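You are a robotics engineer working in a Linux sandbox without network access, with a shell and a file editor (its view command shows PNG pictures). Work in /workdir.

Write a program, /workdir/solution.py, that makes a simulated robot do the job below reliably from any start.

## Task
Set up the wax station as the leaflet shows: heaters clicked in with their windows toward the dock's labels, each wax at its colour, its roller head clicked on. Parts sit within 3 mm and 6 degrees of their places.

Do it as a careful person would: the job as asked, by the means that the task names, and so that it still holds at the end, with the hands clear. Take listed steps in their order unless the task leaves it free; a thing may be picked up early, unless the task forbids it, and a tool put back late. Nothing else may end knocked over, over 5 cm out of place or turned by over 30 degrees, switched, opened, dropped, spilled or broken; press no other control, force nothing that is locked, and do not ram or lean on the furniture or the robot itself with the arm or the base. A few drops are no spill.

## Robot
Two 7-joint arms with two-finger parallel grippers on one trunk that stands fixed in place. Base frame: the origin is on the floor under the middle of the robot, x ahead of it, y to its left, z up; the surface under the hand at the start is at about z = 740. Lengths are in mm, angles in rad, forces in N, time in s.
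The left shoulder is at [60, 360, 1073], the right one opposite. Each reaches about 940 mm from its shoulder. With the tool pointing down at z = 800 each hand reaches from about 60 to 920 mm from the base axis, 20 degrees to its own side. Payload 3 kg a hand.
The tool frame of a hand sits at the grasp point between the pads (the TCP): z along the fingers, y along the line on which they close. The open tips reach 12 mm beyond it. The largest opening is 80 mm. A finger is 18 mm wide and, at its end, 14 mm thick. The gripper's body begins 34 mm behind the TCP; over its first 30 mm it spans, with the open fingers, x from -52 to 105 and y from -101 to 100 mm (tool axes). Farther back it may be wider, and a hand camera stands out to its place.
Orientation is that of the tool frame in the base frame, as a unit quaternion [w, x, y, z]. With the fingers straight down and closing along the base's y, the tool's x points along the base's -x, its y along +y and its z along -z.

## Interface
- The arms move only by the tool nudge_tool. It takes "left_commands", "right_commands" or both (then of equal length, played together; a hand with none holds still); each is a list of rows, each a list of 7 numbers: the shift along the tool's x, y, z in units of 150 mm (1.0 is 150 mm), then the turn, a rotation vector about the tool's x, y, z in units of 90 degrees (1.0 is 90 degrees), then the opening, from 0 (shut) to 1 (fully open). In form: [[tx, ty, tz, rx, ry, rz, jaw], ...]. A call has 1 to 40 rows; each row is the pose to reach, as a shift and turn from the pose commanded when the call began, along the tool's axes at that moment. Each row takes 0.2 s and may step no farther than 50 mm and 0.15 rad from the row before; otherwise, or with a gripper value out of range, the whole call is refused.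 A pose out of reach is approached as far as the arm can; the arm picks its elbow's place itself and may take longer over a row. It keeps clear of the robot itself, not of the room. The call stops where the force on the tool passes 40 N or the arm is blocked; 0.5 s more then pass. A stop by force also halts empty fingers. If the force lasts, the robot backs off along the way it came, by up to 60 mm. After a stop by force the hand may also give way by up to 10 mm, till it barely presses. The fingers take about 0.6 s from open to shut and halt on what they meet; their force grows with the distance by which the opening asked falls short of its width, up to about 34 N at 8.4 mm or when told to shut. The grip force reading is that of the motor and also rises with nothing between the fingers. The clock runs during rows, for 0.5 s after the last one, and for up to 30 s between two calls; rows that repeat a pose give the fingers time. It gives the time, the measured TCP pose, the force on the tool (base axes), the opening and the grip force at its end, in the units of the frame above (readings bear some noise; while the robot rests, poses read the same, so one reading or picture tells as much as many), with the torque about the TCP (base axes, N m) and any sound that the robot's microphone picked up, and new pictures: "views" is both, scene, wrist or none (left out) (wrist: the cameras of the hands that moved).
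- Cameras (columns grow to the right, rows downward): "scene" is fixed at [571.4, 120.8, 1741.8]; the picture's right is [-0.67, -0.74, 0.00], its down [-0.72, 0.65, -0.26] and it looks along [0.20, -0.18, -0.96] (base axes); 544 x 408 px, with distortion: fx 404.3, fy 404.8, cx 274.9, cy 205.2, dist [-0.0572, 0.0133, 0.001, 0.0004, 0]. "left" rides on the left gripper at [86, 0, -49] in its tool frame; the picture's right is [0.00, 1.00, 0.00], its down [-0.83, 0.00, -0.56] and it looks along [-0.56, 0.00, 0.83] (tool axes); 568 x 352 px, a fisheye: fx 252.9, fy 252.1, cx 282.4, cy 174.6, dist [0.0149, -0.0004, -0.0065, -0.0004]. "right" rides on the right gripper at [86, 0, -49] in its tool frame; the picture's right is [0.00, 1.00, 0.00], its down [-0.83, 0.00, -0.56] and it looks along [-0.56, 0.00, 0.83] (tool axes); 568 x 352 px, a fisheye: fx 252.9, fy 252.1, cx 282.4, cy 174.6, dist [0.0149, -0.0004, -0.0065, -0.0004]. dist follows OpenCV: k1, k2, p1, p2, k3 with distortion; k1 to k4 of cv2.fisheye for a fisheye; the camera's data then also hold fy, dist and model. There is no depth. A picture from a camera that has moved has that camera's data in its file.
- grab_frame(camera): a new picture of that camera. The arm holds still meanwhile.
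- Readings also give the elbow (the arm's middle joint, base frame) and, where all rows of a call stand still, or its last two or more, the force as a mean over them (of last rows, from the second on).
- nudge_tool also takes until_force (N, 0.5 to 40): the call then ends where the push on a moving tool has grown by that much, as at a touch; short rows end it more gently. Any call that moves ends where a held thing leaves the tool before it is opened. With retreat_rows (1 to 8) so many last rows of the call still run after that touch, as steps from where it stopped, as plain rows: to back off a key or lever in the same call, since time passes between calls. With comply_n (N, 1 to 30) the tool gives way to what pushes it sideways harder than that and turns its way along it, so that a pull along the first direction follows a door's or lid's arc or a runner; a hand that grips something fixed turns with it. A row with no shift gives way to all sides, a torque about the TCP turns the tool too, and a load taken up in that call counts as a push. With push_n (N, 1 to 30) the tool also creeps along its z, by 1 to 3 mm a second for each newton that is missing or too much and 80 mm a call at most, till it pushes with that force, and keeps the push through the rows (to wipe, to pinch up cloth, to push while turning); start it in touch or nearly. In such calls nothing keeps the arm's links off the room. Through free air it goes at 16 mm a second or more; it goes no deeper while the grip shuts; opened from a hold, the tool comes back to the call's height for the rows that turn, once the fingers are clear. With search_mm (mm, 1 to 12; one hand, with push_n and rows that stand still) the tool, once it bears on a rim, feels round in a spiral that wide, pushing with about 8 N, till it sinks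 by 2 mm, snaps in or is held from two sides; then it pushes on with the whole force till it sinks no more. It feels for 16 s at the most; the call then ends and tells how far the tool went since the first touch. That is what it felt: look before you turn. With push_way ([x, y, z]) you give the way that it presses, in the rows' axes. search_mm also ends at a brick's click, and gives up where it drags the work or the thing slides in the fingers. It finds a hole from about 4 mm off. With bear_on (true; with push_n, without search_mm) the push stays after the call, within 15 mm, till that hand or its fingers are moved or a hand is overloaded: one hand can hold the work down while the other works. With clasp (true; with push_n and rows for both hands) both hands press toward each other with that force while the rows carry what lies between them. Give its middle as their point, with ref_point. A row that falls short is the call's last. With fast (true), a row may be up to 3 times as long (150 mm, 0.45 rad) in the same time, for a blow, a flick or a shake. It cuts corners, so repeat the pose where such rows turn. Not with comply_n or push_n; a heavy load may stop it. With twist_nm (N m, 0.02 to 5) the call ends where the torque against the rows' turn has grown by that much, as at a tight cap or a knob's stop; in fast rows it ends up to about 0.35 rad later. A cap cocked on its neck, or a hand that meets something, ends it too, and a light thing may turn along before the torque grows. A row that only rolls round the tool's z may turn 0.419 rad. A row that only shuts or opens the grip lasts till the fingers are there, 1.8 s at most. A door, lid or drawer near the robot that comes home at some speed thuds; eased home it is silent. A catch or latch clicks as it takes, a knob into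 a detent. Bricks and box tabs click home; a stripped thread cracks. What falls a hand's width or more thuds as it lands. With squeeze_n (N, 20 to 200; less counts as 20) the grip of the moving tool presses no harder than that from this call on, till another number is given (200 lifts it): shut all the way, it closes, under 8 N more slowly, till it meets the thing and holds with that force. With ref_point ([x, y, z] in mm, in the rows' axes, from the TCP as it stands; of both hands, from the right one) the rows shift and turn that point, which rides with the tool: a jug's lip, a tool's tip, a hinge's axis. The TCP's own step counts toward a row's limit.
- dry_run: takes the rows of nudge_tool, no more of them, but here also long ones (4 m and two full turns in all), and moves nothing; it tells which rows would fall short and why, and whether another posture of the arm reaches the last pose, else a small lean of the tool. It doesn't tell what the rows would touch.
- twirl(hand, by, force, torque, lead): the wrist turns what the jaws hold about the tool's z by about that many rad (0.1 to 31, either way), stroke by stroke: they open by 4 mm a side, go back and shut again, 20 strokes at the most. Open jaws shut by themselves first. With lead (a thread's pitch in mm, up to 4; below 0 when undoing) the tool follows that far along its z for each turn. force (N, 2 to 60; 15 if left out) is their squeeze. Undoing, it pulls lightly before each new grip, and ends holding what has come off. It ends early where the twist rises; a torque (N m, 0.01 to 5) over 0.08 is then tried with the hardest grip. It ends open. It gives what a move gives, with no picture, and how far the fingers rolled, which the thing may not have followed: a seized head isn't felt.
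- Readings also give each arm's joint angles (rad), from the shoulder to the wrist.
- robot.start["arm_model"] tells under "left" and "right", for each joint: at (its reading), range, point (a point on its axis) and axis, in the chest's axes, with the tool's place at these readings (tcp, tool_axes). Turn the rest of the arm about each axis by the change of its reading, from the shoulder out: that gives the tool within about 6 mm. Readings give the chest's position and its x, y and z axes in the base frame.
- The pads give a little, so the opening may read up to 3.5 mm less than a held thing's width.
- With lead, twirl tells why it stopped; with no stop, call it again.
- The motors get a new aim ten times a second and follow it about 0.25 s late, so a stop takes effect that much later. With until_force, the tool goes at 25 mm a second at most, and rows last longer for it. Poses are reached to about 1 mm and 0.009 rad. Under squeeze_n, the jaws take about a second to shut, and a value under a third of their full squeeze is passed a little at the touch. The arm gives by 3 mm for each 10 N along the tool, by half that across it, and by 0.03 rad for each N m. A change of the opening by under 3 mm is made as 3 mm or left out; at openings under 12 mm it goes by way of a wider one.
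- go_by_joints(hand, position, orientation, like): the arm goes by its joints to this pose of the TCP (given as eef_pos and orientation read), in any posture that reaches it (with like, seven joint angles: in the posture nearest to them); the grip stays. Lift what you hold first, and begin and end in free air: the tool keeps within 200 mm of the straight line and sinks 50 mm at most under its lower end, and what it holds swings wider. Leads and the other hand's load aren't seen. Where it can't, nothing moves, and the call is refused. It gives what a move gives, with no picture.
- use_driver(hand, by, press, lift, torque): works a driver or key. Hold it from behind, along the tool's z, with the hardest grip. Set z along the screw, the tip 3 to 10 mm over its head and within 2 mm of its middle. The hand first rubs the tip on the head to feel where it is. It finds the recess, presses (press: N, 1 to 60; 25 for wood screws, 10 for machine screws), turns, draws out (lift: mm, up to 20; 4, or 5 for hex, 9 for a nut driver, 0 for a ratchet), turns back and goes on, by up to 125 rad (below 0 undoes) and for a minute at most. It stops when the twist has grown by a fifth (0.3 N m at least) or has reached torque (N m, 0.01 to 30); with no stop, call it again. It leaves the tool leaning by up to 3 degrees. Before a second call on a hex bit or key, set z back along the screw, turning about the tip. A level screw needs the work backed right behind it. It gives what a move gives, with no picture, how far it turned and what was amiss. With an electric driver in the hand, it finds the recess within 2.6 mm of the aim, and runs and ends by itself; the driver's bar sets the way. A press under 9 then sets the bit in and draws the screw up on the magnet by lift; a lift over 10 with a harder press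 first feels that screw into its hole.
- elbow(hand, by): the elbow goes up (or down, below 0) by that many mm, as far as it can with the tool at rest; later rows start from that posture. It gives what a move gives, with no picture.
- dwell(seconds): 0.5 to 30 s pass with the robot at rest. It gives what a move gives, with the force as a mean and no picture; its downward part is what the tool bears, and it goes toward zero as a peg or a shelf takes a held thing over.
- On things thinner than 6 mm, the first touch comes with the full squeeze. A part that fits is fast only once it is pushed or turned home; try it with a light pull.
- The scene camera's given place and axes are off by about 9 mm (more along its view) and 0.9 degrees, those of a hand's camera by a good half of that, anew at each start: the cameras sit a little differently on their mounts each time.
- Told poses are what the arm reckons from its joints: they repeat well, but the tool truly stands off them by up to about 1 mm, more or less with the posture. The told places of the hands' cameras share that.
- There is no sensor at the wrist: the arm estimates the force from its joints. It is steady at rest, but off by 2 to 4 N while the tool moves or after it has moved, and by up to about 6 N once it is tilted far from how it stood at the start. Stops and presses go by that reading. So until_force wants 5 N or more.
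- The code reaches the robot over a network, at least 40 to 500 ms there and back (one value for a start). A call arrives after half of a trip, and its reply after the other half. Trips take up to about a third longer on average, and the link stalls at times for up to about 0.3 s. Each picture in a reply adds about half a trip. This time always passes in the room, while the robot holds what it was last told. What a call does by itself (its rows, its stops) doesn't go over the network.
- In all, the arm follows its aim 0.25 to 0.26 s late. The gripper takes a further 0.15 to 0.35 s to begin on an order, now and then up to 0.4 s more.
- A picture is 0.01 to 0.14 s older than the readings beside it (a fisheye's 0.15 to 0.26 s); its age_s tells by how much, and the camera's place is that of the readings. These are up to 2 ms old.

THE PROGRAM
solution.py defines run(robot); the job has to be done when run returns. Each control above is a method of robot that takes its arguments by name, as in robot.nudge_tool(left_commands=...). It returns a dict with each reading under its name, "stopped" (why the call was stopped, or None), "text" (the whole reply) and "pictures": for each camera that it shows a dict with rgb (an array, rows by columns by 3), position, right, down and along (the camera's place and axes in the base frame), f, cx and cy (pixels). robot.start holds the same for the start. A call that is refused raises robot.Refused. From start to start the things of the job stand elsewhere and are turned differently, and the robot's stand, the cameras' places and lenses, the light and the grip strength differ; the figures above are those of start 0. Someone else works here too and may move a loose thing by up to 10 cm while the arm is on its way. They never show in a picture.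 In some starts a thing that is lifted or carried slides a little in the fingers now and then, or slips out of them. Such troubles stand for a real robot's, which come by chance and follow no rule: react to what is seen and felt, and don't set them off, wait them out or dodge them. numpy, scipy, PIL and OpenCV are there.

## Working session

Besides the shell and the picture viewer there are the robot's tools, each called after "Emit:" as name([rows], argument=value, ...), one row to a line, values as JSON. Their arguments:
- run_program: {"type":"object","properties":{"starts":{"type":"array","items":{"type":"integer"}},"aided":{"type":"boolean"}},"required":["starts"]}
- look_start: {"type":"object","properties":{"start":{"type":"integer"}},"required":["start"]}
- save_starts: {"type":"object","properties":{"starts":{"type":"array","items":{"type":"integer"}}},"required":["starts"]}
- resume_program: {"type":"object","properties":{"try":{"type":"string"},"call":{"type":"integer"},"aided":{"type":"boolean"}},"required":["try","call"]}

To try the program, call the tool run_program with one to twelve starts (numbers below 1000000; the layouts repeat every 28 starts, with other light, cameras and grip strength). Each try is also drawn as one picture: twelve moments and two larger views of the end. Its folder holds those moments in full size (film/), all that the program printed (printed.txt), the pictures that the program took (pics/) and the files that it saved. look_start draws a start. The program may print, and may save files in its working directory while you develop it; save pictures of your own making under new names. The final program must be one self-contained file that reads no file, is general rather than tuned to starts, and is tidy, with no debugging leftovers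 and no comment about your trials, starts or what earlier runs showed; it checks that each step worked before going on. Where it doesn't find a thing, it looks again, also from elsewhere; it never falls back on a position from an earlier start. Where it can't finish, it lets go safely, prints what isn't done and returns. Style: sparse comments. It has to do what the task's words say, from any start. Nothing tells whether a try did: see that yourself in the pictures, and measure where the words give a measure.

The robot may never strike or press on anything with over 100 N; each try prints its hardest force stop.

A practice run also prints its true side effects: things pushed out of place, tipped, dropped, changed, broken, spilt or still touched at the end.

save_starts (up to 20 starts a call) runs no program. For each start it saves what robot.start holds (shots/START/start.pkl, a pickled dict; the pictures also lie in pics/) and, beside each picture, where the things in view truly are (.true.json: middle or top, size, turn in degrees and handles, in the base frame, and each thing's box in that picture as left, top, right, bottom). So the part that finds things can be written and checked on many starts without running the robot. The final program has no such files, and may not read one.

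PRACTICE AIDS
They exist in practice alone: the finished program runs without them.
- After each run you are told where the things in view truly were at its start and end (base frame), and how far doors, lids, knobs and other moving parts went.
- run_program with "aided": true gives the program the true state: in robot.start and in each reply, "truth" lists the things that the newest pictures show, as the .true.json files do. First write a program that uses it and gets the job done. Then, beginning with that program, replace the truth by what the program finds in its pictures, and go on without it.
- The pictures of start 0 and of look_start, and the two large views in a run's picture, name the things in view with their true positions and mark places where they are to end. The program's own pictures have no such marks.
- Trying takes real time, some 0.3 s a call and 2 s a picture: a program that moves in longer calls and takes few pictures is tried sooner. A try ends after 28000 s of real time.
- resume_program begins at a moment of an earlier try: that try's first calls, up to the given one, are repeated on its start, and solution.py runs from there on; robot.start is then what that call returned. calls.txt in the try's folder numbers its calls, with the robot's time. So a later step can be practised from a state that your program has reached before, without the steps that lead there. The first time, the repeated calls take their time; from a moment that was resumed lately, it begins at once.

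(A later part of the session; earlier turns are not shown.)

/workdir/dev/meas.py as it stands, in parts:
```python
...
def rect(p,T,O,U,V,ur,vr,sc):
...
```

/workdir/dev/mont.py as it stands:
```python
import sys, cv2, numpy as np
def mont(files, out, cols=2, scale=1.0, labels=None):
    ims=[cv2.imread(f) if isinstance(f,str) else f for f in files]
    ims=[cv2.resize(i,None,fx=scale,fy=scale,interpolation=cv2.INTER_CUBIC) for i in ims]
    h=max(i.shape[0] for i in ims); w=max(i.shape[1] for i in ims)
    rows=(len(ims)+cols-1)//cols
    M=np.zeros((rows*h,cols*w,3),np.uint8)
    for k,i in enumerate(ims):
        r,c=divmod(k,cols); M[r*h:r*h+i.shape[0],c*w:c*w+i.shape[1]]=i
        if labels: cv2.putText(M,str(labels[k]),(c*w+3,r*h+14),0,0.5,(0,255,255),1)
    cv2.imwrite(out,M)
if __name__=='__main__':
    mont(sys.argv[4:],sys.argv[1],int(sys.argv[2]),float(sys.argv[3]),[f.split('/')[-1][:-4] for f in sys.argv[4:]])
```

```bash
cd /workdir; mkdir -p dev/src; cat > dev/src/10_geom.py <<'E'
"""Sets up the wax station: heaters, waxes, roller heads, covers and oil, in the leaflet's order.

Poses are 4 x 4 matrices in the base frame, in mm. A part's own frame has its origin in the
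middle of its foot, x along its width, z up, and its front toward -y.
"""
import itertools

import cv2
import numpy as np
from scipy.spatial import ConvexHull
from scipy.spatial.transform import Rotation

X, Y, Z = np.eye(3)


# ---------------------------------------------------------------- poses

def pose(rotation=None, at=(0, 0, 0)):
    T = np.eye(4)
    if rotation is not None:
        T[:3, :3] = rotation
    T[:3, 3] = at
    return T


def turn(axis, degrees):
    return Rotation.from_rotvec(np.radians(degrees) * np.asarray(axis, float)).as_matrix()


def inverse(T):
    return pose(T[:3, :3].T, -T[:3, :3].T @ T[:3, 3])


def apply(T, points):
    return np.asarray(points, float) @ T[:3, :3].T + T[:3, 3]


def shifted(T, by):
    return pose(T[:3, :3], T[:3, 3] + by)


def twist(six):
    return pose(Rotation.from_rotvec(six[3:]).as_matrix(), six[:3])


def untwist(T):
    return np.r_[T[:3, 3], Rotation.from_matrix(T[:3, :3]).as_rotvec()]


def degrees_between(A, B):
    return np.degrees(np.arccos(np.clip((np.trace(A[:3, :3].T @ B[:3, :3]) - 1) / 2, -1, 1)))


def heading(vector):
    return np.degrees(np.arctan2(vector[1], vector[0]))


def wrapped(degrees, period=360.0):
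    return (degrees + period / 2) % period - period / 2


def unit(v):
    return v / (np.linalg.norm(v, axis=-1, keepdims=True) + 1e-12)


def box_corners(low, high):
    return np.array(list(itertools.product(*zip(low, high))), float)


# ---------------------------------------------------------------- shapes

def ring(width, depth, radius, at=(0, 0, 0), axes=(X, Y), steps=4):
    """A rounded rectangle, counter-clockwise about axes[0] x axes[1]."""
    points = []
    for k, (sx, sy) in enumerate(((1, 1), (-1, 1), (-1, -1), (1, -1))):
        for a in np.radians(90 * k + np.linspace(0, 90, steps + 1)):
            u = sx * (width / 2 - radius) + radius * np.cos(a)
            v = sy * (depth / 2 - radius) + radius * np.sin(a)
            points.append(np.asarray(at) + u * axes[0] + v * axes[1])
    return np.array(points)


def loft(*sections, steps=4):
    """Corners of a solid with the sections (height, width, depth, corner radius)."""
    return np.vstack([ring(w, d, r, (0, 0, z), steps=steps) for z, w, d, r in sections])


class Solid:
    """A convex piece of a shape."""

    def __init__(self, corners, colour, weight=1.0):
        hull = ConvexHull(corners)
        self.corners = corners[hull.vertices]
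        self.planes = np.unique(hull.equations.round(4), axis=0)
        self.colour, self.weight = colour, weight

    def span(self, eye, points):
        """Where the rays from the eye (0) to the points (1) enter and leave the solid."""
        start = self.planes[:, :3] @ eye + self.planes[:, 3]
        rate = (points - eye) @ self.planes[:, :3].T
        rate[np.abs(rate) < 1e-9] = 1e-9
        t = -start / rate
        return np.where(rate < 0, t, -np.inf).max(1), np.where(rate > 0, t, np.inf).min(1)


class Mark:
    """An outline on a face of a shape, with the given colour inside it."""

    def __init__(self, points, normal, colour, weight=1.0):
        self.points, self.normal, self.colour, self.weight = points, normal, colour, weight


class Shape:
    def __init__(self, kind, colour, solids, marks=()):
        self.kind, self.colour, self.solids, self.marks = kind, colour, solids, marks
        corners = np.vstack([solid.corners for solid in solids])
        self.low, self.high = corners.min(0), corners.max(0)
        self.size, self.middle = self.high - self.low, (self.high + self.low) / 2
        self.corners = corners[ConvexHull(corners).vertices]


SLOT_X = {"yellow": -105.0, "pink": -30.0, "green": 45.0, "blue": 115.0}
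SLOT_Y, SLOT_FLOOR, DOCK_TOP = 5.0, 18.0, 36.0
WAXES = {"yellow": "honey", "pink": "rose", "green": "aloe"}
BOARD_THICKNESS = 8.0


def dock_shape():
    marks = []
    for colour, x in SLOT_X.items():
        marks.append(Mark(ring(58, 21, 5, (x, -31, DOCK_TOP)), Z, colour))
        size = (35, 35, 17.5) if colour == "blue" else (61, 37, 6)
        marks.append(Mark(ring(*size, (x, SLOT_Y, DOCK_TOP), steps=6), Z, "shade"))
    body = loft((0, 300, 100, 16), (33, 300, 100, 16), (35, 298.5, 98.5, 15), (36, 294, 94, 13))
    return Shape("dock", "purple", [Solid(body, "purple", 0.3)], marks)


def heater_shape():
    body = loft((0, 60, 36, 6), (99, 60, 36, 6), (100, 58.5, 34.5, 5.5))
    marks = [Mark(ring(50.5, 25.5, 2, (0, 0, 100)), Z, "shade")]
    return Shape("heater", "white", [Solid(body, "white")], marks)


def wax_shape(colour):
    body = loft((0, 49, 24, 3), (108, 49, 24, 3))
    neck = loft((108, 38, 15, 2), (116, 38, 15, 2))
    marks = [Mark(ring(40, 26, 0.5, (0, 12 * side, 16), (-side * X, Z), 1), side * Y, "white")
             for side in (-1, 1)]
    return Shape("wax", colour, [Solid(body, colour), Solid(neck, colour)], marks)


def head_shape(colour, roller):
    body = loft((0, 46, 22, 2), (12, 46, 22, 2), (20, roller + 4, 12, 1))
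    wheel = np.vstack([ring(10, 10, 5, (x, 0, 23), (Y, Z)) for x in (-roller / 2, roller / 2)])
    return Shape("head", colour, [Solid(body, colour), Solid(wheel, "white")])


def cover_shape():
    body = loft((0, 56, 31, 3), (48, 56, 31, 3))
    return Shape("cover", "clear", [Solid(body, "clear")])


def bottle_shape():
    body = loft(*[(z, d, d, d / 2) for z, d in ((0, 32), (2, 34), (82, 34), (92, 18))], steps=6)
    cap = loft((94, 20, 20, 10), (112, 20, 20, 10), steps=6)
    return Shape("bottle", "blue", [Solid(body, None), Solid(cap, "white")])


DOCK, HEATER, COVER, BOTTLE = dock_shape(), heater_shape(), cover_shape(), bottle_shape()
WAX = {colour: wax_shape(colour) for colour in WAXES}
HEAD = {colour: head_shape(colour, roller)
        for colour, roller in (("yellow", 38), ("pink", 24), ("green", 13))}
E
cat > dev/lib.py <<'E'
import glob, pickle, json, sys, time
for _f in sorted(glob.glob('/workdir/dev/src/*.py')): exec(compile(open(_f).read(),_f,'exec'))
np.set_printoptions(precision=2,suppress=True,linewidth=200)
sys.path.insert(0,'/workdir/dev')
from mont import mont
def shape_of(n):
    if 'dock' in n: return DOCK
    if 'heater' in n: return HEATER
    if 'cover' in n: return COVER
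    if 'bottle' in n: return BOTTLE
    for c,w in WAXES.items():
        if w+' wax' in n: return WAX[c]
        if c+' roller' in n: return HEAD[c]
E
cat > dev/m2.py <<'E'
exec(open('/workdir/dev/lib.py').read())
from meas import proj, told, rect
S=pickle.load(open('/workdir/runs/005_start4/shots.pkl','rb'))
for i,s in enumerate(S): print(i,s['cam'],s['pic']['position'],s['pic']['along'])
print(S[3]['truth'][0])
L=[10,11,13,14,15,16,17,19,20,30,31,35]
mont([S[i]['pic']['rgb'][...,::-1] for i in L],'/workdir/view/a.png',3,1.0,L)
E
python3 dev/m2.py
```

```text
0 scene [ 554.1  148.1 1757.4] [ 0.22 -0.17 -0.96]
1 left [ 554.5  219.5 1047.9] [ 0.56  0.   -0.83]
2 left [633.8  60.2 999.7] [ 0.57  0.   -0.82]
3 left [670.3  59.3 950.6] [ 0.63 -0.   -0.77]
4 left [739.3 215.2 979.6] [ 0.42 -0.49 -0.76]
5 left [816.3 200.3 994.7] [ 0.03 -0.52 -0.85]
6 left [ 850.1   82.6 1065.8] [-0.07 -0.02 -1.  ]
7 left [864.7  72.5 992.1] [ 0.1  -0.01 -0.99]
8 left [ 744.4   82.5 1107.6] [ 0.   -0.01 -1.  ]
9 left [ 744.5  280.4 1109. ] [-0. -0. -1.]
10 left [694.8 276.6 973. ] [ 0.1  -0.01 -1.  ]
11 left [773.6 276.  981.9] [ 0.1  -0.01 -0.99]
12 left [685.9 151.  993. ] [ 0.1  -0.01 -0.99]
13 left [682.8 151.4 892.1] [ 0.1  -0.01 -0.99]
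14 left [685.1  61.  893.5] [ 0.1  -0.01 -0.99]
15 left [765.3 131.1 923.1] [ 0.1  -0.01 -0.99]
16 left [764.   31.2 923.7] [ 0.11 -0.01 -0.99]
17 left [786.1 101.7 899. ] [-0.56 -0.02 -0.83]
18 left [650.1 206.2 999. ] [-0.   -0.56 -0.83]
19 left [650.  165.4 879.6] [-0.   -0.56 -0.83]
20 left [512.3  60.1 808.3] [ 0.86 -0.01 -0.51]
21 right [ 553.9 -179.5 1048.9] [ 0.56 -0.   -0.83]
22 right [633.5 -20.5 999.8] [ 0.56  0.   -0.83]
23 right [669.2 -20.3 951.7] [ 0.64  0.   -0.77]
24 right [ 739.6 -175.6  979.4] [ 0.42  0.49 -0.76]
25 right [ 814.8 -160.5  995.6] [ 0.03  0.53 -0.85]
26 right [ 850.1  -40.2 1066. ] [-0.07  0.01 -1.  ]
27 right [864.  -32.3 992.6] [ 0.1   0.02 -0.99]
28 right [ 744.1  -40.6 1108.3] [-0.01  0.01 -1.  ]
29 right [ 743.8 -240.7 1109.2] [-0.    0.01 -1.  ]
30 right [ 875.3 -243.8  993.4] [ 0.1   0.01 -1.  ]
31 right [ 704.5 -142.   991.8] [ 0.1   0.01 -0.99]
32 right [ 729.7 -311.1 1005.1] [-0.07  0.02 -1.  ]
33 right [ 690.8  -19.9 1003.9] [-0.07  0.   -1.  ]
34 right [684.4 -21.6 933.5] [ 0.1   0.02 -0.99]
35 right [ 480.7 -140.8  849.8] [ 0.9   0.   -0.44]
{'name': 'wax heater dock', 'centre': [855.0, 20.0, 766.0], 'size': [300.0, 100.0, 36.0], 'yaw': -90.0, 'tilt': 0, 'foot_top_z': [748.0, 784.0]}
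```

View /workdir/view/a.png

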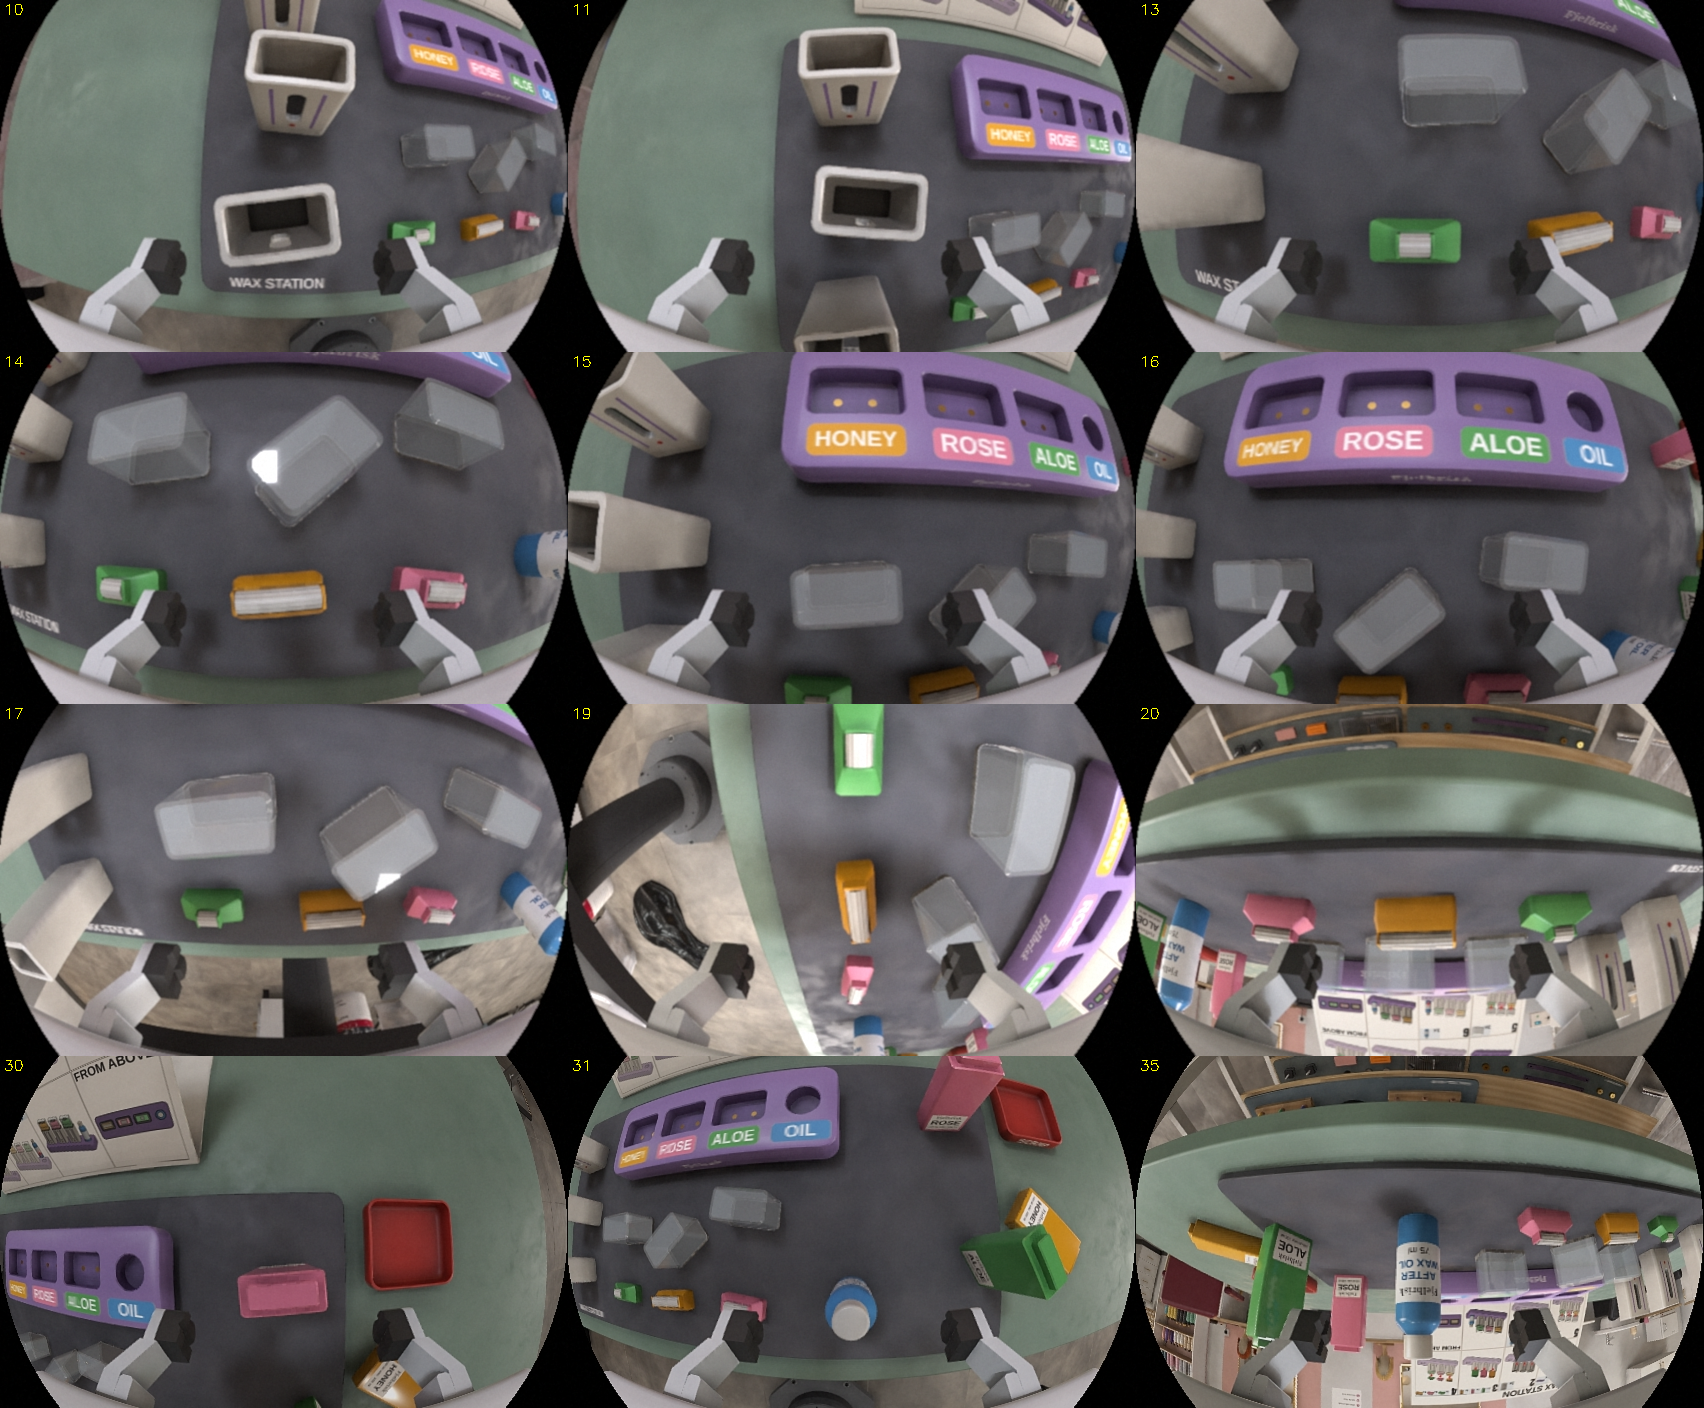

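```bash
cd /workdir; cat > dev/src/20_vision.py <<'E'


# ---------------------------------------------------------------- pictures

MOUNT = pose(np.c_[Y, turn(Y, -34.2) @ -X, turn(Y, -34.2) @ Z], (86, 0, -49))

# For each colour, the mix of R, G and B that rises on entering it.
TINTS = {
    "green": (-0.8, 1.6, -0.8), "pink": (1.3, -1.2, -0.1), "yellow": (0.8, 0.3, -1.1),
    "blue": (-1.2, 0.1, 1.1), "purple": (0.7, -1.7, 1.0), "white": (0.3, 0.3, 0.4),
    "shade": (-0.33, -0.34, -0.33), "clear": (0.6, 0.7, 0.7), None: (0, 0, 0),
}


class Camera:
    def __init__(self):
        self.error = np.eye(4)
        self.gain = np.ones(3, np.float32)


class View:
    def __init__(self, picture, camera, opening):
        self.camera, self.opening = camera, opening
        self.rgb = picture["rgb"].astype(np.float32)
        self.smooth = cv2.GaussianBlur(self.rgb, (0, 0), 0.7)
        axes = np.c_[picture["right"], picture["down"], picture["along"]]
        self.told = pose(Rotation.from_matrix(axes).as_matrix(), picture["position"])
        self.tool = self.told @ inverse(MOUNT)
        self.focal = np.array([picture["f"], picture["fy"]])
        self.centre = np.array([picture["cx"], picture["cy"]])
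        self.dist = np.array(picture["dist"])
        self.maps = {}

    @property
    def pose(self):
        return self.told @ self.camera.error

    def bend(self, angle):
        return angle * np.polyval(np.r_[self.dist[::-1], 1], angle * angle)

    def project(self, points):
        T = self.pose
        c = (points - T[:3, 3]) @ T[:3, :3]
        r = np.hypot(c[..., 0], c[..., 1]) + 1e-9
        scale = self.bend(np.minimum(np.arctan2(r, c[..., 2]), 1.5)) / r
        return self.centre + self.focal * c[..., :2] * scale[..., None]

    def rays(self, pixels):
        q = (np.asarray(pixels, float) - self.centre) / self.focal
        r = np.linalg.norm(q, axis=-1, keepdims=True) + 1e-9
        angle = r
        for _ in range(4):
            angle = angle - (self.bend(angle) - r)
        return np.concatenate([q / r * np.sin(angle), np.cos(angle)], -1) @ self.pose[:3, :3].T

    def on_level(self, pixels, z):
        eye, rays = self.pose[:3, 3], self.rays(pixels)
        return eye + rays * ((z - eye[2]) / np.minimum(rays[..., 2:], -1e-3))

    def clear_mask(self):
        """Pixels within the lens's circle that the hand itself doesn't cover."""
        key = self.camera.error.tobytes()
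        if self.maps.get("key") != key:
            mask = np.zeros(self.rgb.shape[:2], np.uint8)
            cv2.circle(mask, tuple(self.centre.astype(int).tolist()), 272, 1, -1)
            for corners in hand_outline(self.opening):
                between = (corners[:, None] + corners[None]).reshape(-1, 3) / 2
                pixels = self.project(apply(self.tool, between)).round().astype(np.int32)
                cv2.fillConvexPoly(mask, cv2.convexHull(pixels), 0)
            mask[:3] = mask[-3:] = 0
            self.maps.update(key=key, mask=mask)
        return self.maps["mask"]

    def shows(self, pixels):
        return sample(self.clear_mask(), pixels, cv2.INTER_NEAREST) > 0


def sample(image, pixels, how=cv2.INTER_LINEAR):
    flat = np.asarray(pixels, np.float32).reshape(-1, 2)
    if not len(flat):
        return np.zeros(pixels.shape[:-1] + image.shape[2:], image.dtype)
    padded = np.resize(flat, (-(-len(flat) // 256), 256, 2))
    values = cv2.remap(image, padded, None, how, borderValue=0)
    return values.reshape((-1,) + image.shape[2:])[:len(flat)].reshape(
        pixels.shape[:-1] + image.shape[2:])


def hand_outline(opening):
    """What the hand's camera sees of the hand, as convex pieces in the tool frame."""
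    pieces = [box_corners((-25, y, -45), (25, y + 20, -32)) for y in range(-100, 100, 20)]
    for side in (-1, 1):
        for low, high in (((-10, 0, -8), (10, 16, 13)), ((-11, 4, -22), (11, 23, -6)),
                          ((-12, 6, -36), (12, 29, -20))):
            pieces.append((box_corners(low, high) + Y * opening / 2) * (1, side, 1))
    return pieces


# ---------------------------------------------------------------- fitting shapes to edges

def along_outline(points, eye, spacing):
    """Evenly spaced points on a closed outline, as seen from the eye, and their tangents."""
    ends = np.roll(points, -1, 0)
    seen = np.linalg.norm(unit(ends - eye) - unit(points - eye), axis=1)
    total = np.r_[0, np.cumsum(seen)]
    stops = np.arange(spacing / 2, total[-1], spacing)
    k = np.searchsorted(total, stops, "right") - 1
    share = ((stops - total[k]) / seen[k])[:, None]
    return points[k] + share * (ends[k] - points[k]), unit(ends[k] - points[k])


def outline(shape, eye, spacing):
    """A shape's visible edges: points, outward normals, tints and weights, in its own frame."""
    found = []
    for solid in shape.solids:
        inner = solid.corners.mean(0)
        look = unit(inner - eye)
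        across = unit(np.cross(look, (0.31, 0.89, 0.33)))
        rays = solid.corners - eye
        flat = rays @ np.c_[across, np.cross(look, across)] / np.maximum(rays @ look, 1)[:, None]
        hull = cv2.convexHull(flat.astype(np.float32), returnPoints=False)[:, 0]
        found.append((solid, inner, *along_outline(solid.corners[hull], eye, spacing)))
    for mark in shape.marks:
        inner = mark.points.mean(0)
        if unit(eye - inner) @ mark.normal > 0.2:
            found.append((mark, inner, *along_outline(mark.points, eye, spacing)))
    edges = []
    for source, inner, points, tangents in found:
        keep = np.ones(len(points), bool)
        for solid in shape.solids:
            if solid is not source:
                enter, leave = solid.span(eye, points)
                merges = isinstance(source, Solid) and solid.colour == source.colour
                keep &= (enter >= leave) | ((enter > 0.99) & (not merges))
        normals = unit(np.cross(tangents, points - eye))
        normals *= np.sign(np.sum(normals * (points - inner), 1))[:, None]
        rest = np.tile(np.r_[TINTS[source.colour], source.weight], (len(points), 1))
        edges.append(np.c_[points, normals, rest][keep])
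    edges = np.vstack(edges)
    return edges[:, :3], edges[:, 3:6], edges[:, 6:9], edges[:, 9]


def hidden(eye, points, things, margin=1.0):
    """Which points the things, each (shape, pose), hide from the eye."""
    covered = np.zeros(len(points), bool)
    for shape, T in things:
        if shape.kind == "cover":
            continue
        back = inverse(T)
        start, rays = apply(back, eye), (points - eye) @ back[:3, :3].T + 1e-9
        a, b = (shape.low - margin - start) / rays, (shape.high + margin - start) / rays
        enter, leave = np.minimum(a, b).max(1), np.maximum(a, b).min(1)
        slack = (2 + 2 * margin) / np.linalg.norm(rays, axis=1)
        covered |= (enter < leave) & (leave > 0) & (enter < 1 - slack)
    return covered


class Edges:
    """Where a picture shows the edges of posed shapes, as offsets along the edges' normals."""

    def __init__(self, view, group, reach, others=()):
        eye = view.pose[:3, 3]
        columns = []
        for k, (shape, T) in enumerate(group):
            points, normals, tints, weights = outline(shape, apply(inverse(T), eye), 0.01)
            points, normals = apply(T, points), normals @ T[:3, :3].T
            keep = ~hidden(eye, points, [*group[:k], *group[k + 1:], *others])
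            columns.append(np.c_[points, normals, tints, weights][keep])
        table = np.vstack(columns)
        pixels = view.project(table[:, :3])
        step = view.project(table[:, :3] + table[:, 3:6]) - pixels
        keep = view.shows(pixels + 2 * unit(step)) & view.shows(pixels - 2 * unit(step))
        table, self.pixels, step = table[keep], pixels[keep], step[keep]
        self.points, self.normals, self.trust = table[:, :3], table[:, 3:6], table[:, 9]
        self.scale, self.way = np.linalg.norm(step, axis=1), unit(step)
        self.offset, self.strength = self.search(view, table[:, 6:9], reach)

    def search(self, view, tints, reach):
        stops = np.arange(-reach - 1.5, reach + 1.51, 0.5)
        lines = self.pixels[:, None] + stops[:, None] * self.way[:, None]
        side = 1.2 * self.way[:, None, ::-1] * (1, -1)
        colours = sum(sample(view.smooth, lines + k * side) for k in (-1, 0, 1)) / 3
        fall = (colours[:, :-4] - colours[:, 4:]) * view.camera.gain
        stops = stops[2:-2]
        size = np.linalg.norm(fall, axis=2)
        plain = np.where(tints.any(1), 0.12, 0.6)[:, None]
        strength = np.maximum(np.einsum("nsc,nc->ns", fall, tints), 0) + plain * size
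        a, b, c = strength[:, :-2], strength[:, 1:-1], strength[:, 2:]
        stops = stops[1:-1]
        peaks = (b >= a) & (b > c) & view.shows(lines[:, 3:-3])
        merit = np.where(peaks, b * np.exp(-0.7 * (stops / reach) ** 2), 0)
        rows, best = np.arange(len(merit)), merit.argmax(1)
        a, b, c = a[rows, best], b[rows, best], c[rows, best]
        offset = stops[best] + 0.25 * np.clip((a - c) / np.minimum(a - 2 * b + c, -1e-6), -1, 1)
        return offset, np.where(peaks[rows, best], b, 0)

    def firmness(self):
        return self.trust * np.clip((self.strength - 5) / 15, 0, 1)


def fit(group, views, frame, slack, reaches=(10, 6, 4, 3, 2, 2), others=()):
    """Moves a rigid group of (shape, pose) onto the edges in the views.

    slack tells how far it may shift (mm) along and turn (degrees) about the axes of frame.
    Gives the motion, the share of its edges that were found and the motion's information matrix.
    """
    prior = np.diag(np.r_[slack[:3], np.radians(slack[3:])] ** -2.0)
    change, motion, information, support = np.zeros(6), np.eye(4), prior, 0.0
    for reach in reaches:
        moved = [(shape, motion @ T) for shape, T in group]
        seen = [Edges(view, moved, reach, others) for view in views]
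        points, normals, scale, offset, firm, trust = (np.concatenate(column) for column in zip(*[
            (e.points, e.normals, e.scale, e.offset, e.firmness(), e.trust) for e in seen]))
        if len(points) < 8:
            return motion, 0.0, prior
        origin = apply(motion, frame[:3, 3])
        J = np.c_[normals @ frame[:3, :3], np.cross(points - origin, normals) @ frame[:3, :3]]
        J *= scale[:, None]
        step = np.zeros(6)
        for width in reach * np.array([0.8, 0.5, 0.35, 0.25]):
            weight = firm / (1 + ((offset - J @ step) / width) ** 2) ** 2 / (0.5 + width) ** 2
            information = J.T @ (J * weight[:, None]) + prior
            step = np.linalg.solve(information, J.T @ (weight * offset) - prior @ change)
        change = change + step
        motion = frame @ twist(change) @ inverse(frame)
        support = np.sum(firm * np.exp(-((offset - J @ step) / 1.2) ** 2)) / np.sum(trust)
    return motion, support, information


def calibrate(views, dock):
    """Finds the dock's pose and the hand cameras' mounting errors from many views of the dock."""
    cameras = list(dict.fromkeys(view.camera for view in views))
    wobble = np.diag(np.r_[[0.4] * 3, [0.0012] * 3] ** 2)
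    for reaches in ((18, 12, 8, 5, 3), (5, 3, 2, 2)):
        sights = []
        for view in views:
            frame = shifted(dock, Z * DOCK_TOP)
            motion, support, information = fit([(DOCK, dock)], [view], frame,
                                               (15, 15, 15, 2, 2, 4), reaches)
            if support > 0.4:
                root = np.linalg.inv(np.linalg.cholesky(np.linalg.inv(information) + wobble))
                sights.append((view, inverse(view.pose) @ motion @ frame, root))

        def misses(x):
            top = shifted(dock, Z * DOCK_TOP) @ twist(x[:6])
            errors = x[6:].reshape(-1, 6)
            rows = [x[:6] / (50, 50, 10, 0.001, 0.001, 0.1),
                    (errors / (5, 5, 5, 0.008, 0.008, 0.008)).ravel()]
            for view, seen, root in sights:
                error = twist(errors[cameras.index(view.camera)])
                rows.append(root @ untwist(inverse(top) @ view.told @ error @ seen))
            return np.concatenate(rows)

        x = np.zeros(6 + 6 * len(cameras))
        x = least_squares(misses, x, loss="soft_l1", f_scale=2.0, x_scale="jac").x
        top = shifted(dock, Z * DOCK_TOP) @ twist(x[:6])
        dock = pose(turn(Z, heading(top[:3, 0])), top[:3, 3] - Z * DOCK_TOP)
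        for camera, error in zip(cameras, x[6:].reshape(-1, 6)):
            camera.error = twist(error)
    return dock, [view for view, _, _ in sights]
E
sed -i 's/^from scipy.spatial import ConvexHull/from scipy.optimize import least_squares\nfrom scipy.spatial import ConvexHull/' dev/src/10_geom.py
cat >> dev/lib.py <<'E'
def load(run):
    S=pickle.load(open(f'/workdir/runs/{run}/shots.pkl','rb'))
    cams={'left':Camera(),'right':Camera()}
    V={i:View(s['pic'],cams[s['cam']],s['read'][s['cam']+'_opening']) for i,s in enumerate(S) if s['cam']!='scene'}
    T={}
    for s in S:
        for t in s['truth'] or []: T[(t['name'],tuple(t['centre']))]=t
    return S,cams,V,list(T.values())
def true_pose(t):
    sh=shape_of(t['name']); R=turn(Z,t['yaw'])
    return pose(R,np.array(t['centre'])-Z*t['size'][2]/2)
def draw(view,group,sc=3,reach=3,others=(),crop=None,found=True):
    im=cv2.resize(view.rgb[...,::-1].astype(np.uint8),None,fx=sc,fy=sc,interpolation=cv2.INTER_CUBIC)
    m=cv2.resize(view.clear_mask(),None,fx=sc,fy=sc,interpolation=cv2.INTER_NEAREST)
    cv2.drawContours(im,cv2.findContours(m,cv2.RETR_LIST,cv2.CHAIN_APPROX_NONE)[0],-1,(255,255,0),1)
    e=Edges(view,group,reach,others)
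    for p,w,o,f in zip(e.pixels,e.way,e.offset,e.firmness()):
        a=(p+0.5)*sc-0.5; b=(p+w*o+0.5)*sc-0.5
        if found and f>0.1: cv2.line(im,tuple((a*16).astype(int)),tuple((b*16).astype(int)),(0,255,255),1,cv2.LINE_AA,4)
        cv2.circle(im,tuple((a*16).astype(int)),12,(0,0,255),-1,cv2.LINE_AA,4)
    if crop and len(e.pixels):
        c=(e.pixels.min(0)+e.pixels.max(0))/2*sc; x0=int(np.clip(c[0]-crop[0]/2,0,im.shape[1]-crop[0])); y0=int(np.clip(c[1]-crop[1]/2,0,im.shape[0]-crop[1]))
        im=im[y0:y0+crop[1],x0:x0+crop[0]]
    return im
E
cat > dev/m3.py <<'E'
exec(open('/workdir/dev/lib.py').read())
for run in ['005_start4','005_start11']:
    S,cams,V,TR=load(run)
    D=true_pose([t for t in TR if 'dock' in t['name']][0])
    t0=time.time()
    D2,used=calibrate([V[i] for i in [1,2,3,4,5,6,7,8,21,22,23,24,25,26,27,28]],D)
    print(run,time.time()-t0,len(used),D[:3,3],D2[:3,3],heading(D2[:3,0]),[untwist(c.error)*[1,1,1,57.3,57.3,57.3] for c in cams.values()])
    for i in [1,2,3,4,5,6,7,8,15,16,21,22,23,24,25,26,27,28,30,31]:
        F=shifted(D2,Z*36); m,s,I=fit([(DOCK,D2)],[V[i]],F,(15,15,15,2,2,4),(4,3,2,2))
        print(i,untwist(inverse(F)@m@F)*[1,1,1,57.3,57.3,57.3],round(s,2))
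    if '4' in run[-1]:
        cv2.imwrite('/workdir/view/a.png',np.vstack([draw(V[i],[(DOCK,D2)],3,3,crop=(1704,700)) for i in (7,16)]))
E
python3 dev/m3.py
```

```text
005_start4 1.320413589477539 16 [855.  20. 748.] [855.    19.92 746.96] -90.30989697955373 [array([ 2.44,  4.48,  3.99, -0.39, -0.09,  0.69]), array([-0.97, -2.54, -0.97, -0.13,  0.29,  0.26])]
1 [ 1.26  0.58  0.51  0.24 -0.23 -0.24] 0.79
2 [ 0.68  0.25  0.15  0.24  0.27 -0.02] 0.81
3 [ 0.29  0.73 -0.43 -0.08  0.37  0.12] 0.77
4 [-0.    1.   -0.75  0.62 -0.08  0.1 ] 0.83
5 [-0.29  0.16  1.82  0.31  0.49  0.11] 0.85
6 [0.62 0.04 0.71 1.49 0.13 0.08] 0.85
7 [-0.74  1.01 -0.18  0.15  0.18  0.1 ] 0.76
8 [ 0.71  0.36 -1.12  2.27  0.22 -0.01] 0.9
15 [ 1.1   1.13  0.11 -0.01  0.23  0.15] 0.85
16 [ 1.29  1.22 -0.23  0.06  0.09 -0.07] 0.84
21 [ 0.17  0.45 -0.19  0.02  0.25  0.18] 0.86
22 [ 0.13 -0.19 -0.17  0.48  0.19  0.09] 0.88
23 [-0.52 -0.93 -0.93 -0.19  0.11  0.1 ] 0.87
24 [-0.42 -0.17 -0.23  0.87  0.06 -0.05] 0.84
25 [ 1.19 -0.53  1.82 -0.23 -0.44 -0.16] 0.8
26 [-1.21 -0.6  -0.03  1.24 -0.08  0.04] 0.82
27 [-0.07 -0.05 -0.17 -0.4   0.02 -0.16] 0.74
28 [-0.44 -0.13 -1.03  2.33  0.06  0.09] 0.9
30 [ 2.56  1.75  1.68 -1.52 -0.57  0.08] 0.88
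31 [-0.62  1.29 -1.72  0.99  0.11  0.12] 0.86
005_start11 1.2211940288543701 16 [848. -45. 748.] [847.99 -44.21 746.91] -89.54533400814228 [array([ 4.3 , -1.53,  3.54, -0.11, -0.39,  0.5 ]), array([-4.01, -1.58,  6.82,  0.09, -0.17,  0.06])]
1 [ 0.61  0.1  -1.37  0.27 -0.13 -0.31] 0.79
2 [1.02 1.6  2.64 0.58 0.07 0.01] 0.87
3 [ 0.08  0.   -0.1   0.    0.27  0.03] 0.87
4 [ 0.42  0.35 -0.27  0.44  0.06  0.18] 0.83
5 [-0.51  0.11  2.26 -0.49  0.56  0.2 ] 0.83
6 [ 0.42 -0.1   0.17  0.31  0.42 -0.12] 0.81
7 [-0.08  1.17  0.13 -1.02  0.5   0.02] 0.72
8 [ 0.72  0.29 -1.05  1.91  0.4   0.14] 0.9
15 [ 1.75  1.47 -1.27  1.22  0.31  0.19] 0.83
16 [ 1.52  1.34 -1.14  0.78  0.32  0.1 ] 0.83
21 [-0.17 -0.07 -1.22  0.27  0.28  0.15] 0.83
22 [-0.77  0.88  1.25  0.41  0.27  0.08] 0.87
23 [-0.03 -0.76 -1.26 -0.32  0.23  0.17] 0.86
24 [-1.19 -0.03 -0.87  1.51  0.3  -0.03] 0.84
25 [ 1.19  0.24  3.59  0.09 -0.27 -0.03] 0.8
26 [-0.84 -0.32  0.35  0.63  0.04 -0.11] 0.81
27 [-0.02 -0.18 -1.05 -0.53  0.03 -0.03] 0.72
28 [-0.69  0.04 -0.97  2.39 -0.17 -0.04] 0.89
30 [ 0.75  0.88  1.98 -0.62 -0.61  0.14] 0.86
31 [-0.77  0.92 -1.84  0.91  0.24  0.14] 0.86
```

View /workdir/view/a.png

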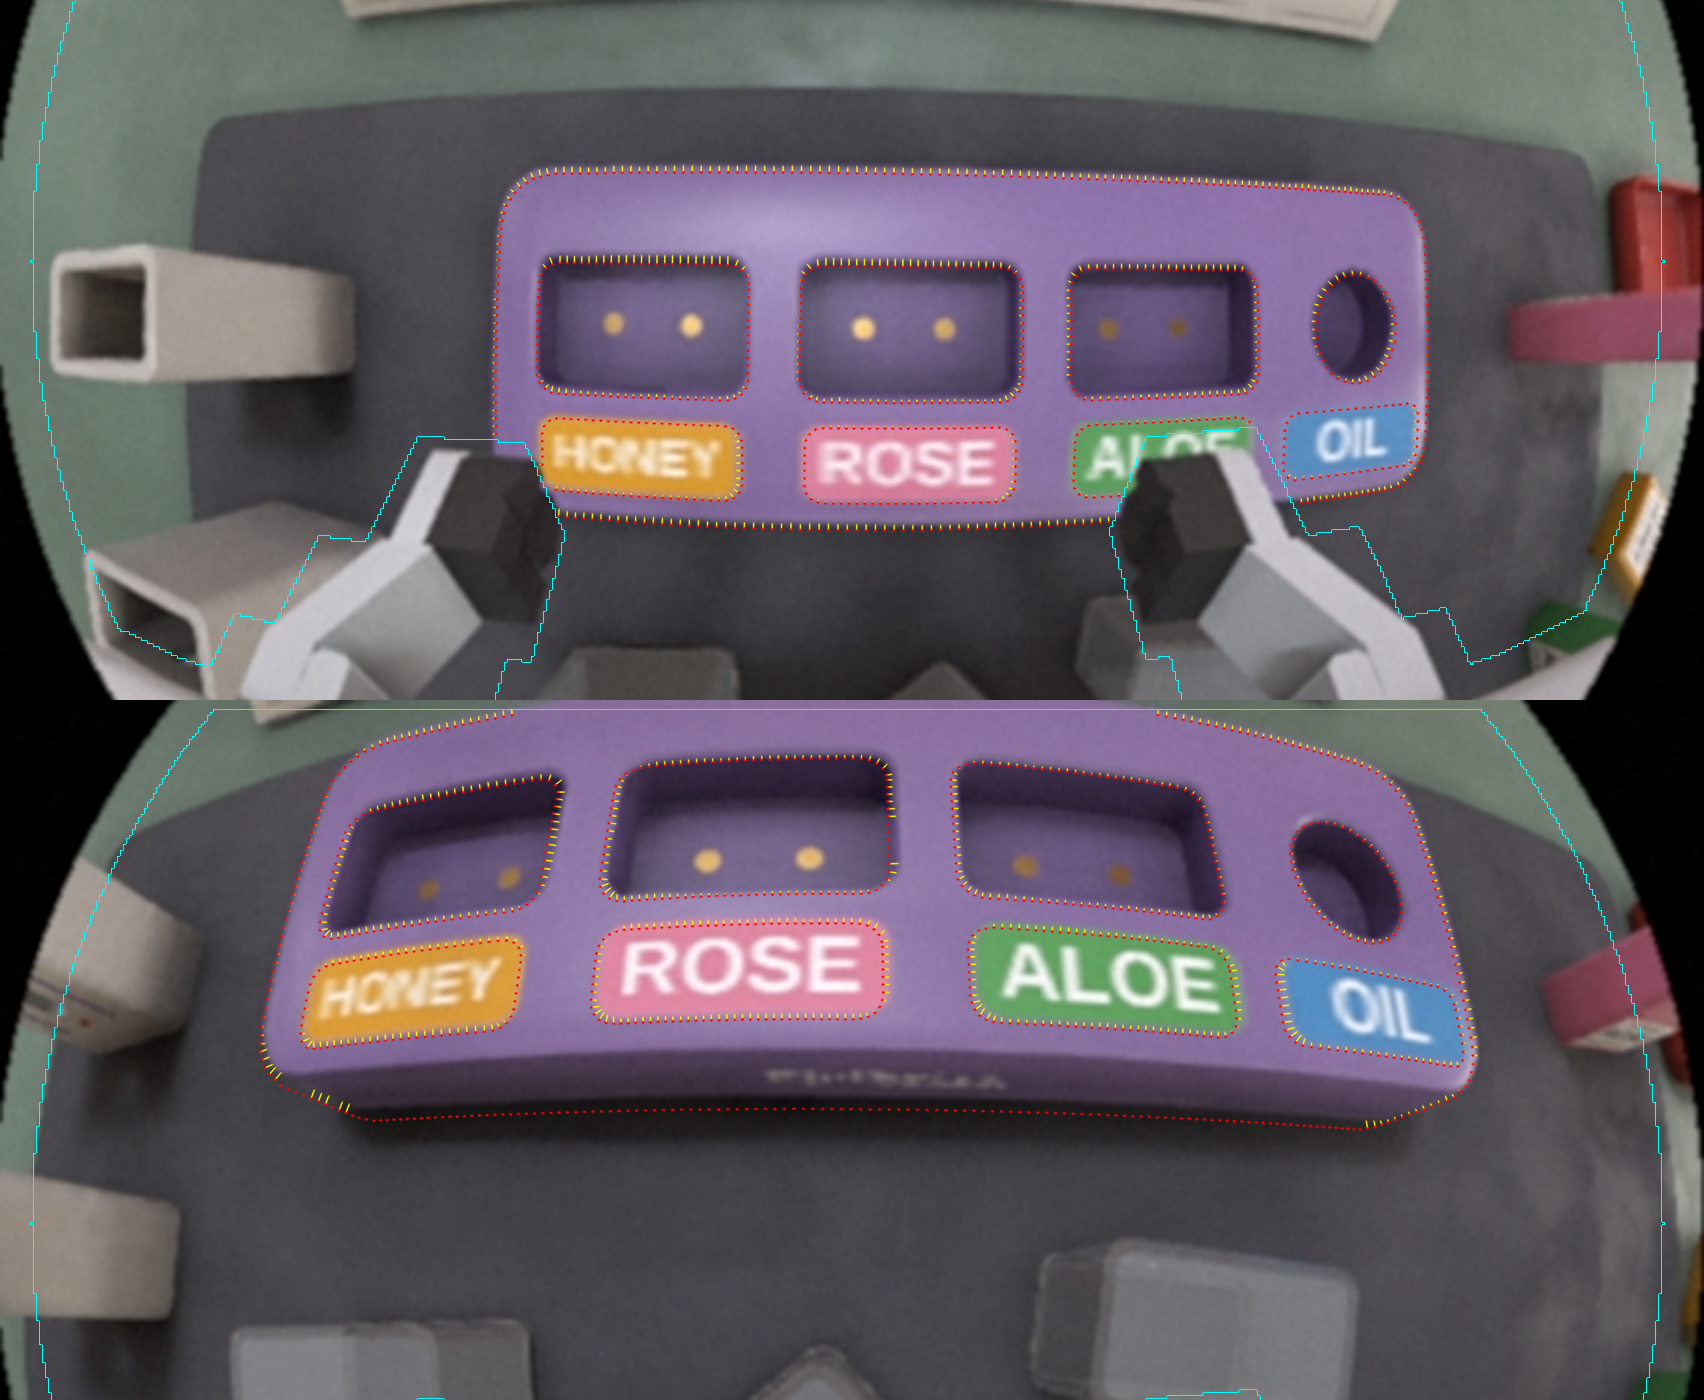

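```bash
cd /workdir; cat > dev/m4.py <<'E'
exec(open('/workdir/dev/lib.py').read())
from meas import rect
def prep(run,L):
    S,cams,V,TR=load(run)
    D=true_pose([t for t in TR if 'dock' in t['name']][0])
    calibrate([V[i] for i in L],D)
    return S,V,TR
S,V,TR=prep('005_start4',[1,2,3,4,5,6,7,8,21,22,23,24,25,26,27,28])
def face(S,V,TR,i,name,k,y,ur,vr,sc,side=False,top=None):
    t=sorted([t for t in TR if name in t['name']],key=lambda t:t['centre'][0])[k]; T=true_pose(t)
    if top is not None: return rect(S[i]['pic'],V[i].pose,apply(T,[0,0,top]),T[:3,0],T[:3,1],ur,vr,sc)
    if side: return rect(S[i]['pic'],V[i].pose,apply(T,[y,0,0]),T[:3,1],Z,ur,vr,sc)
    return rect(S[i]['pic'],V[i].pose,apply(T,[0,y,0]),T[:3,0],Z,ur,vr,sc)
ims=[face(S,V,TR,20,n,0,-8,(-35,35),(-10,40),7) for n in('pink roller','yellow roller','green roller')]
ims+=[face(S,V,TR,14,'yellow roller',0,0,(-35,35),(-25,25),7,top=23),face(S,V,TR,13,'green roller',0,0,(-35,35),(-25,25),7,top=23),face(S,V,TR,34,'pink roller',0,0,(-35,35),(-25,25),7,top=23)]
ims+=[face(S,V,TR,30,'rose wax',0,0,(-35,35),(-25,25),7,top=116),face(S,V,TR,10,'heater',1,0,(-35,35),(-25,25),7,top=100) if 0 else face(S,V,TR,10,'roll-on',0,0,(-35,35),(-25,25),7,top=100),face(S,V,TR,15,'cover',1,0,(-35,35),(-25,25),7,top=48)]
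mont(ims,'/workdir/view/a.png',3,1)
S0,V0,TR0=prep('004_start0',[3,4,6,9,10,11,12,14,15])
ims=[face(S,V,TR,35,'bottle',0,0,(-40,40),(-10,125),5),face(S0,V0,TR0,5,'roll-on',0,-18,(-40,40),(-10,125),5),face(S0,V0,TR0,15,'honey wax',0,-12,(-40,40),(-10,125),5),face(S,V,TR,35,'rose wax',0,-12,(-40,40),(-10,125),5)]
mont(ims,'/workdir/view/b.png',4,1)
E
python3 dev/m4.py
```

```text
(no output)
```

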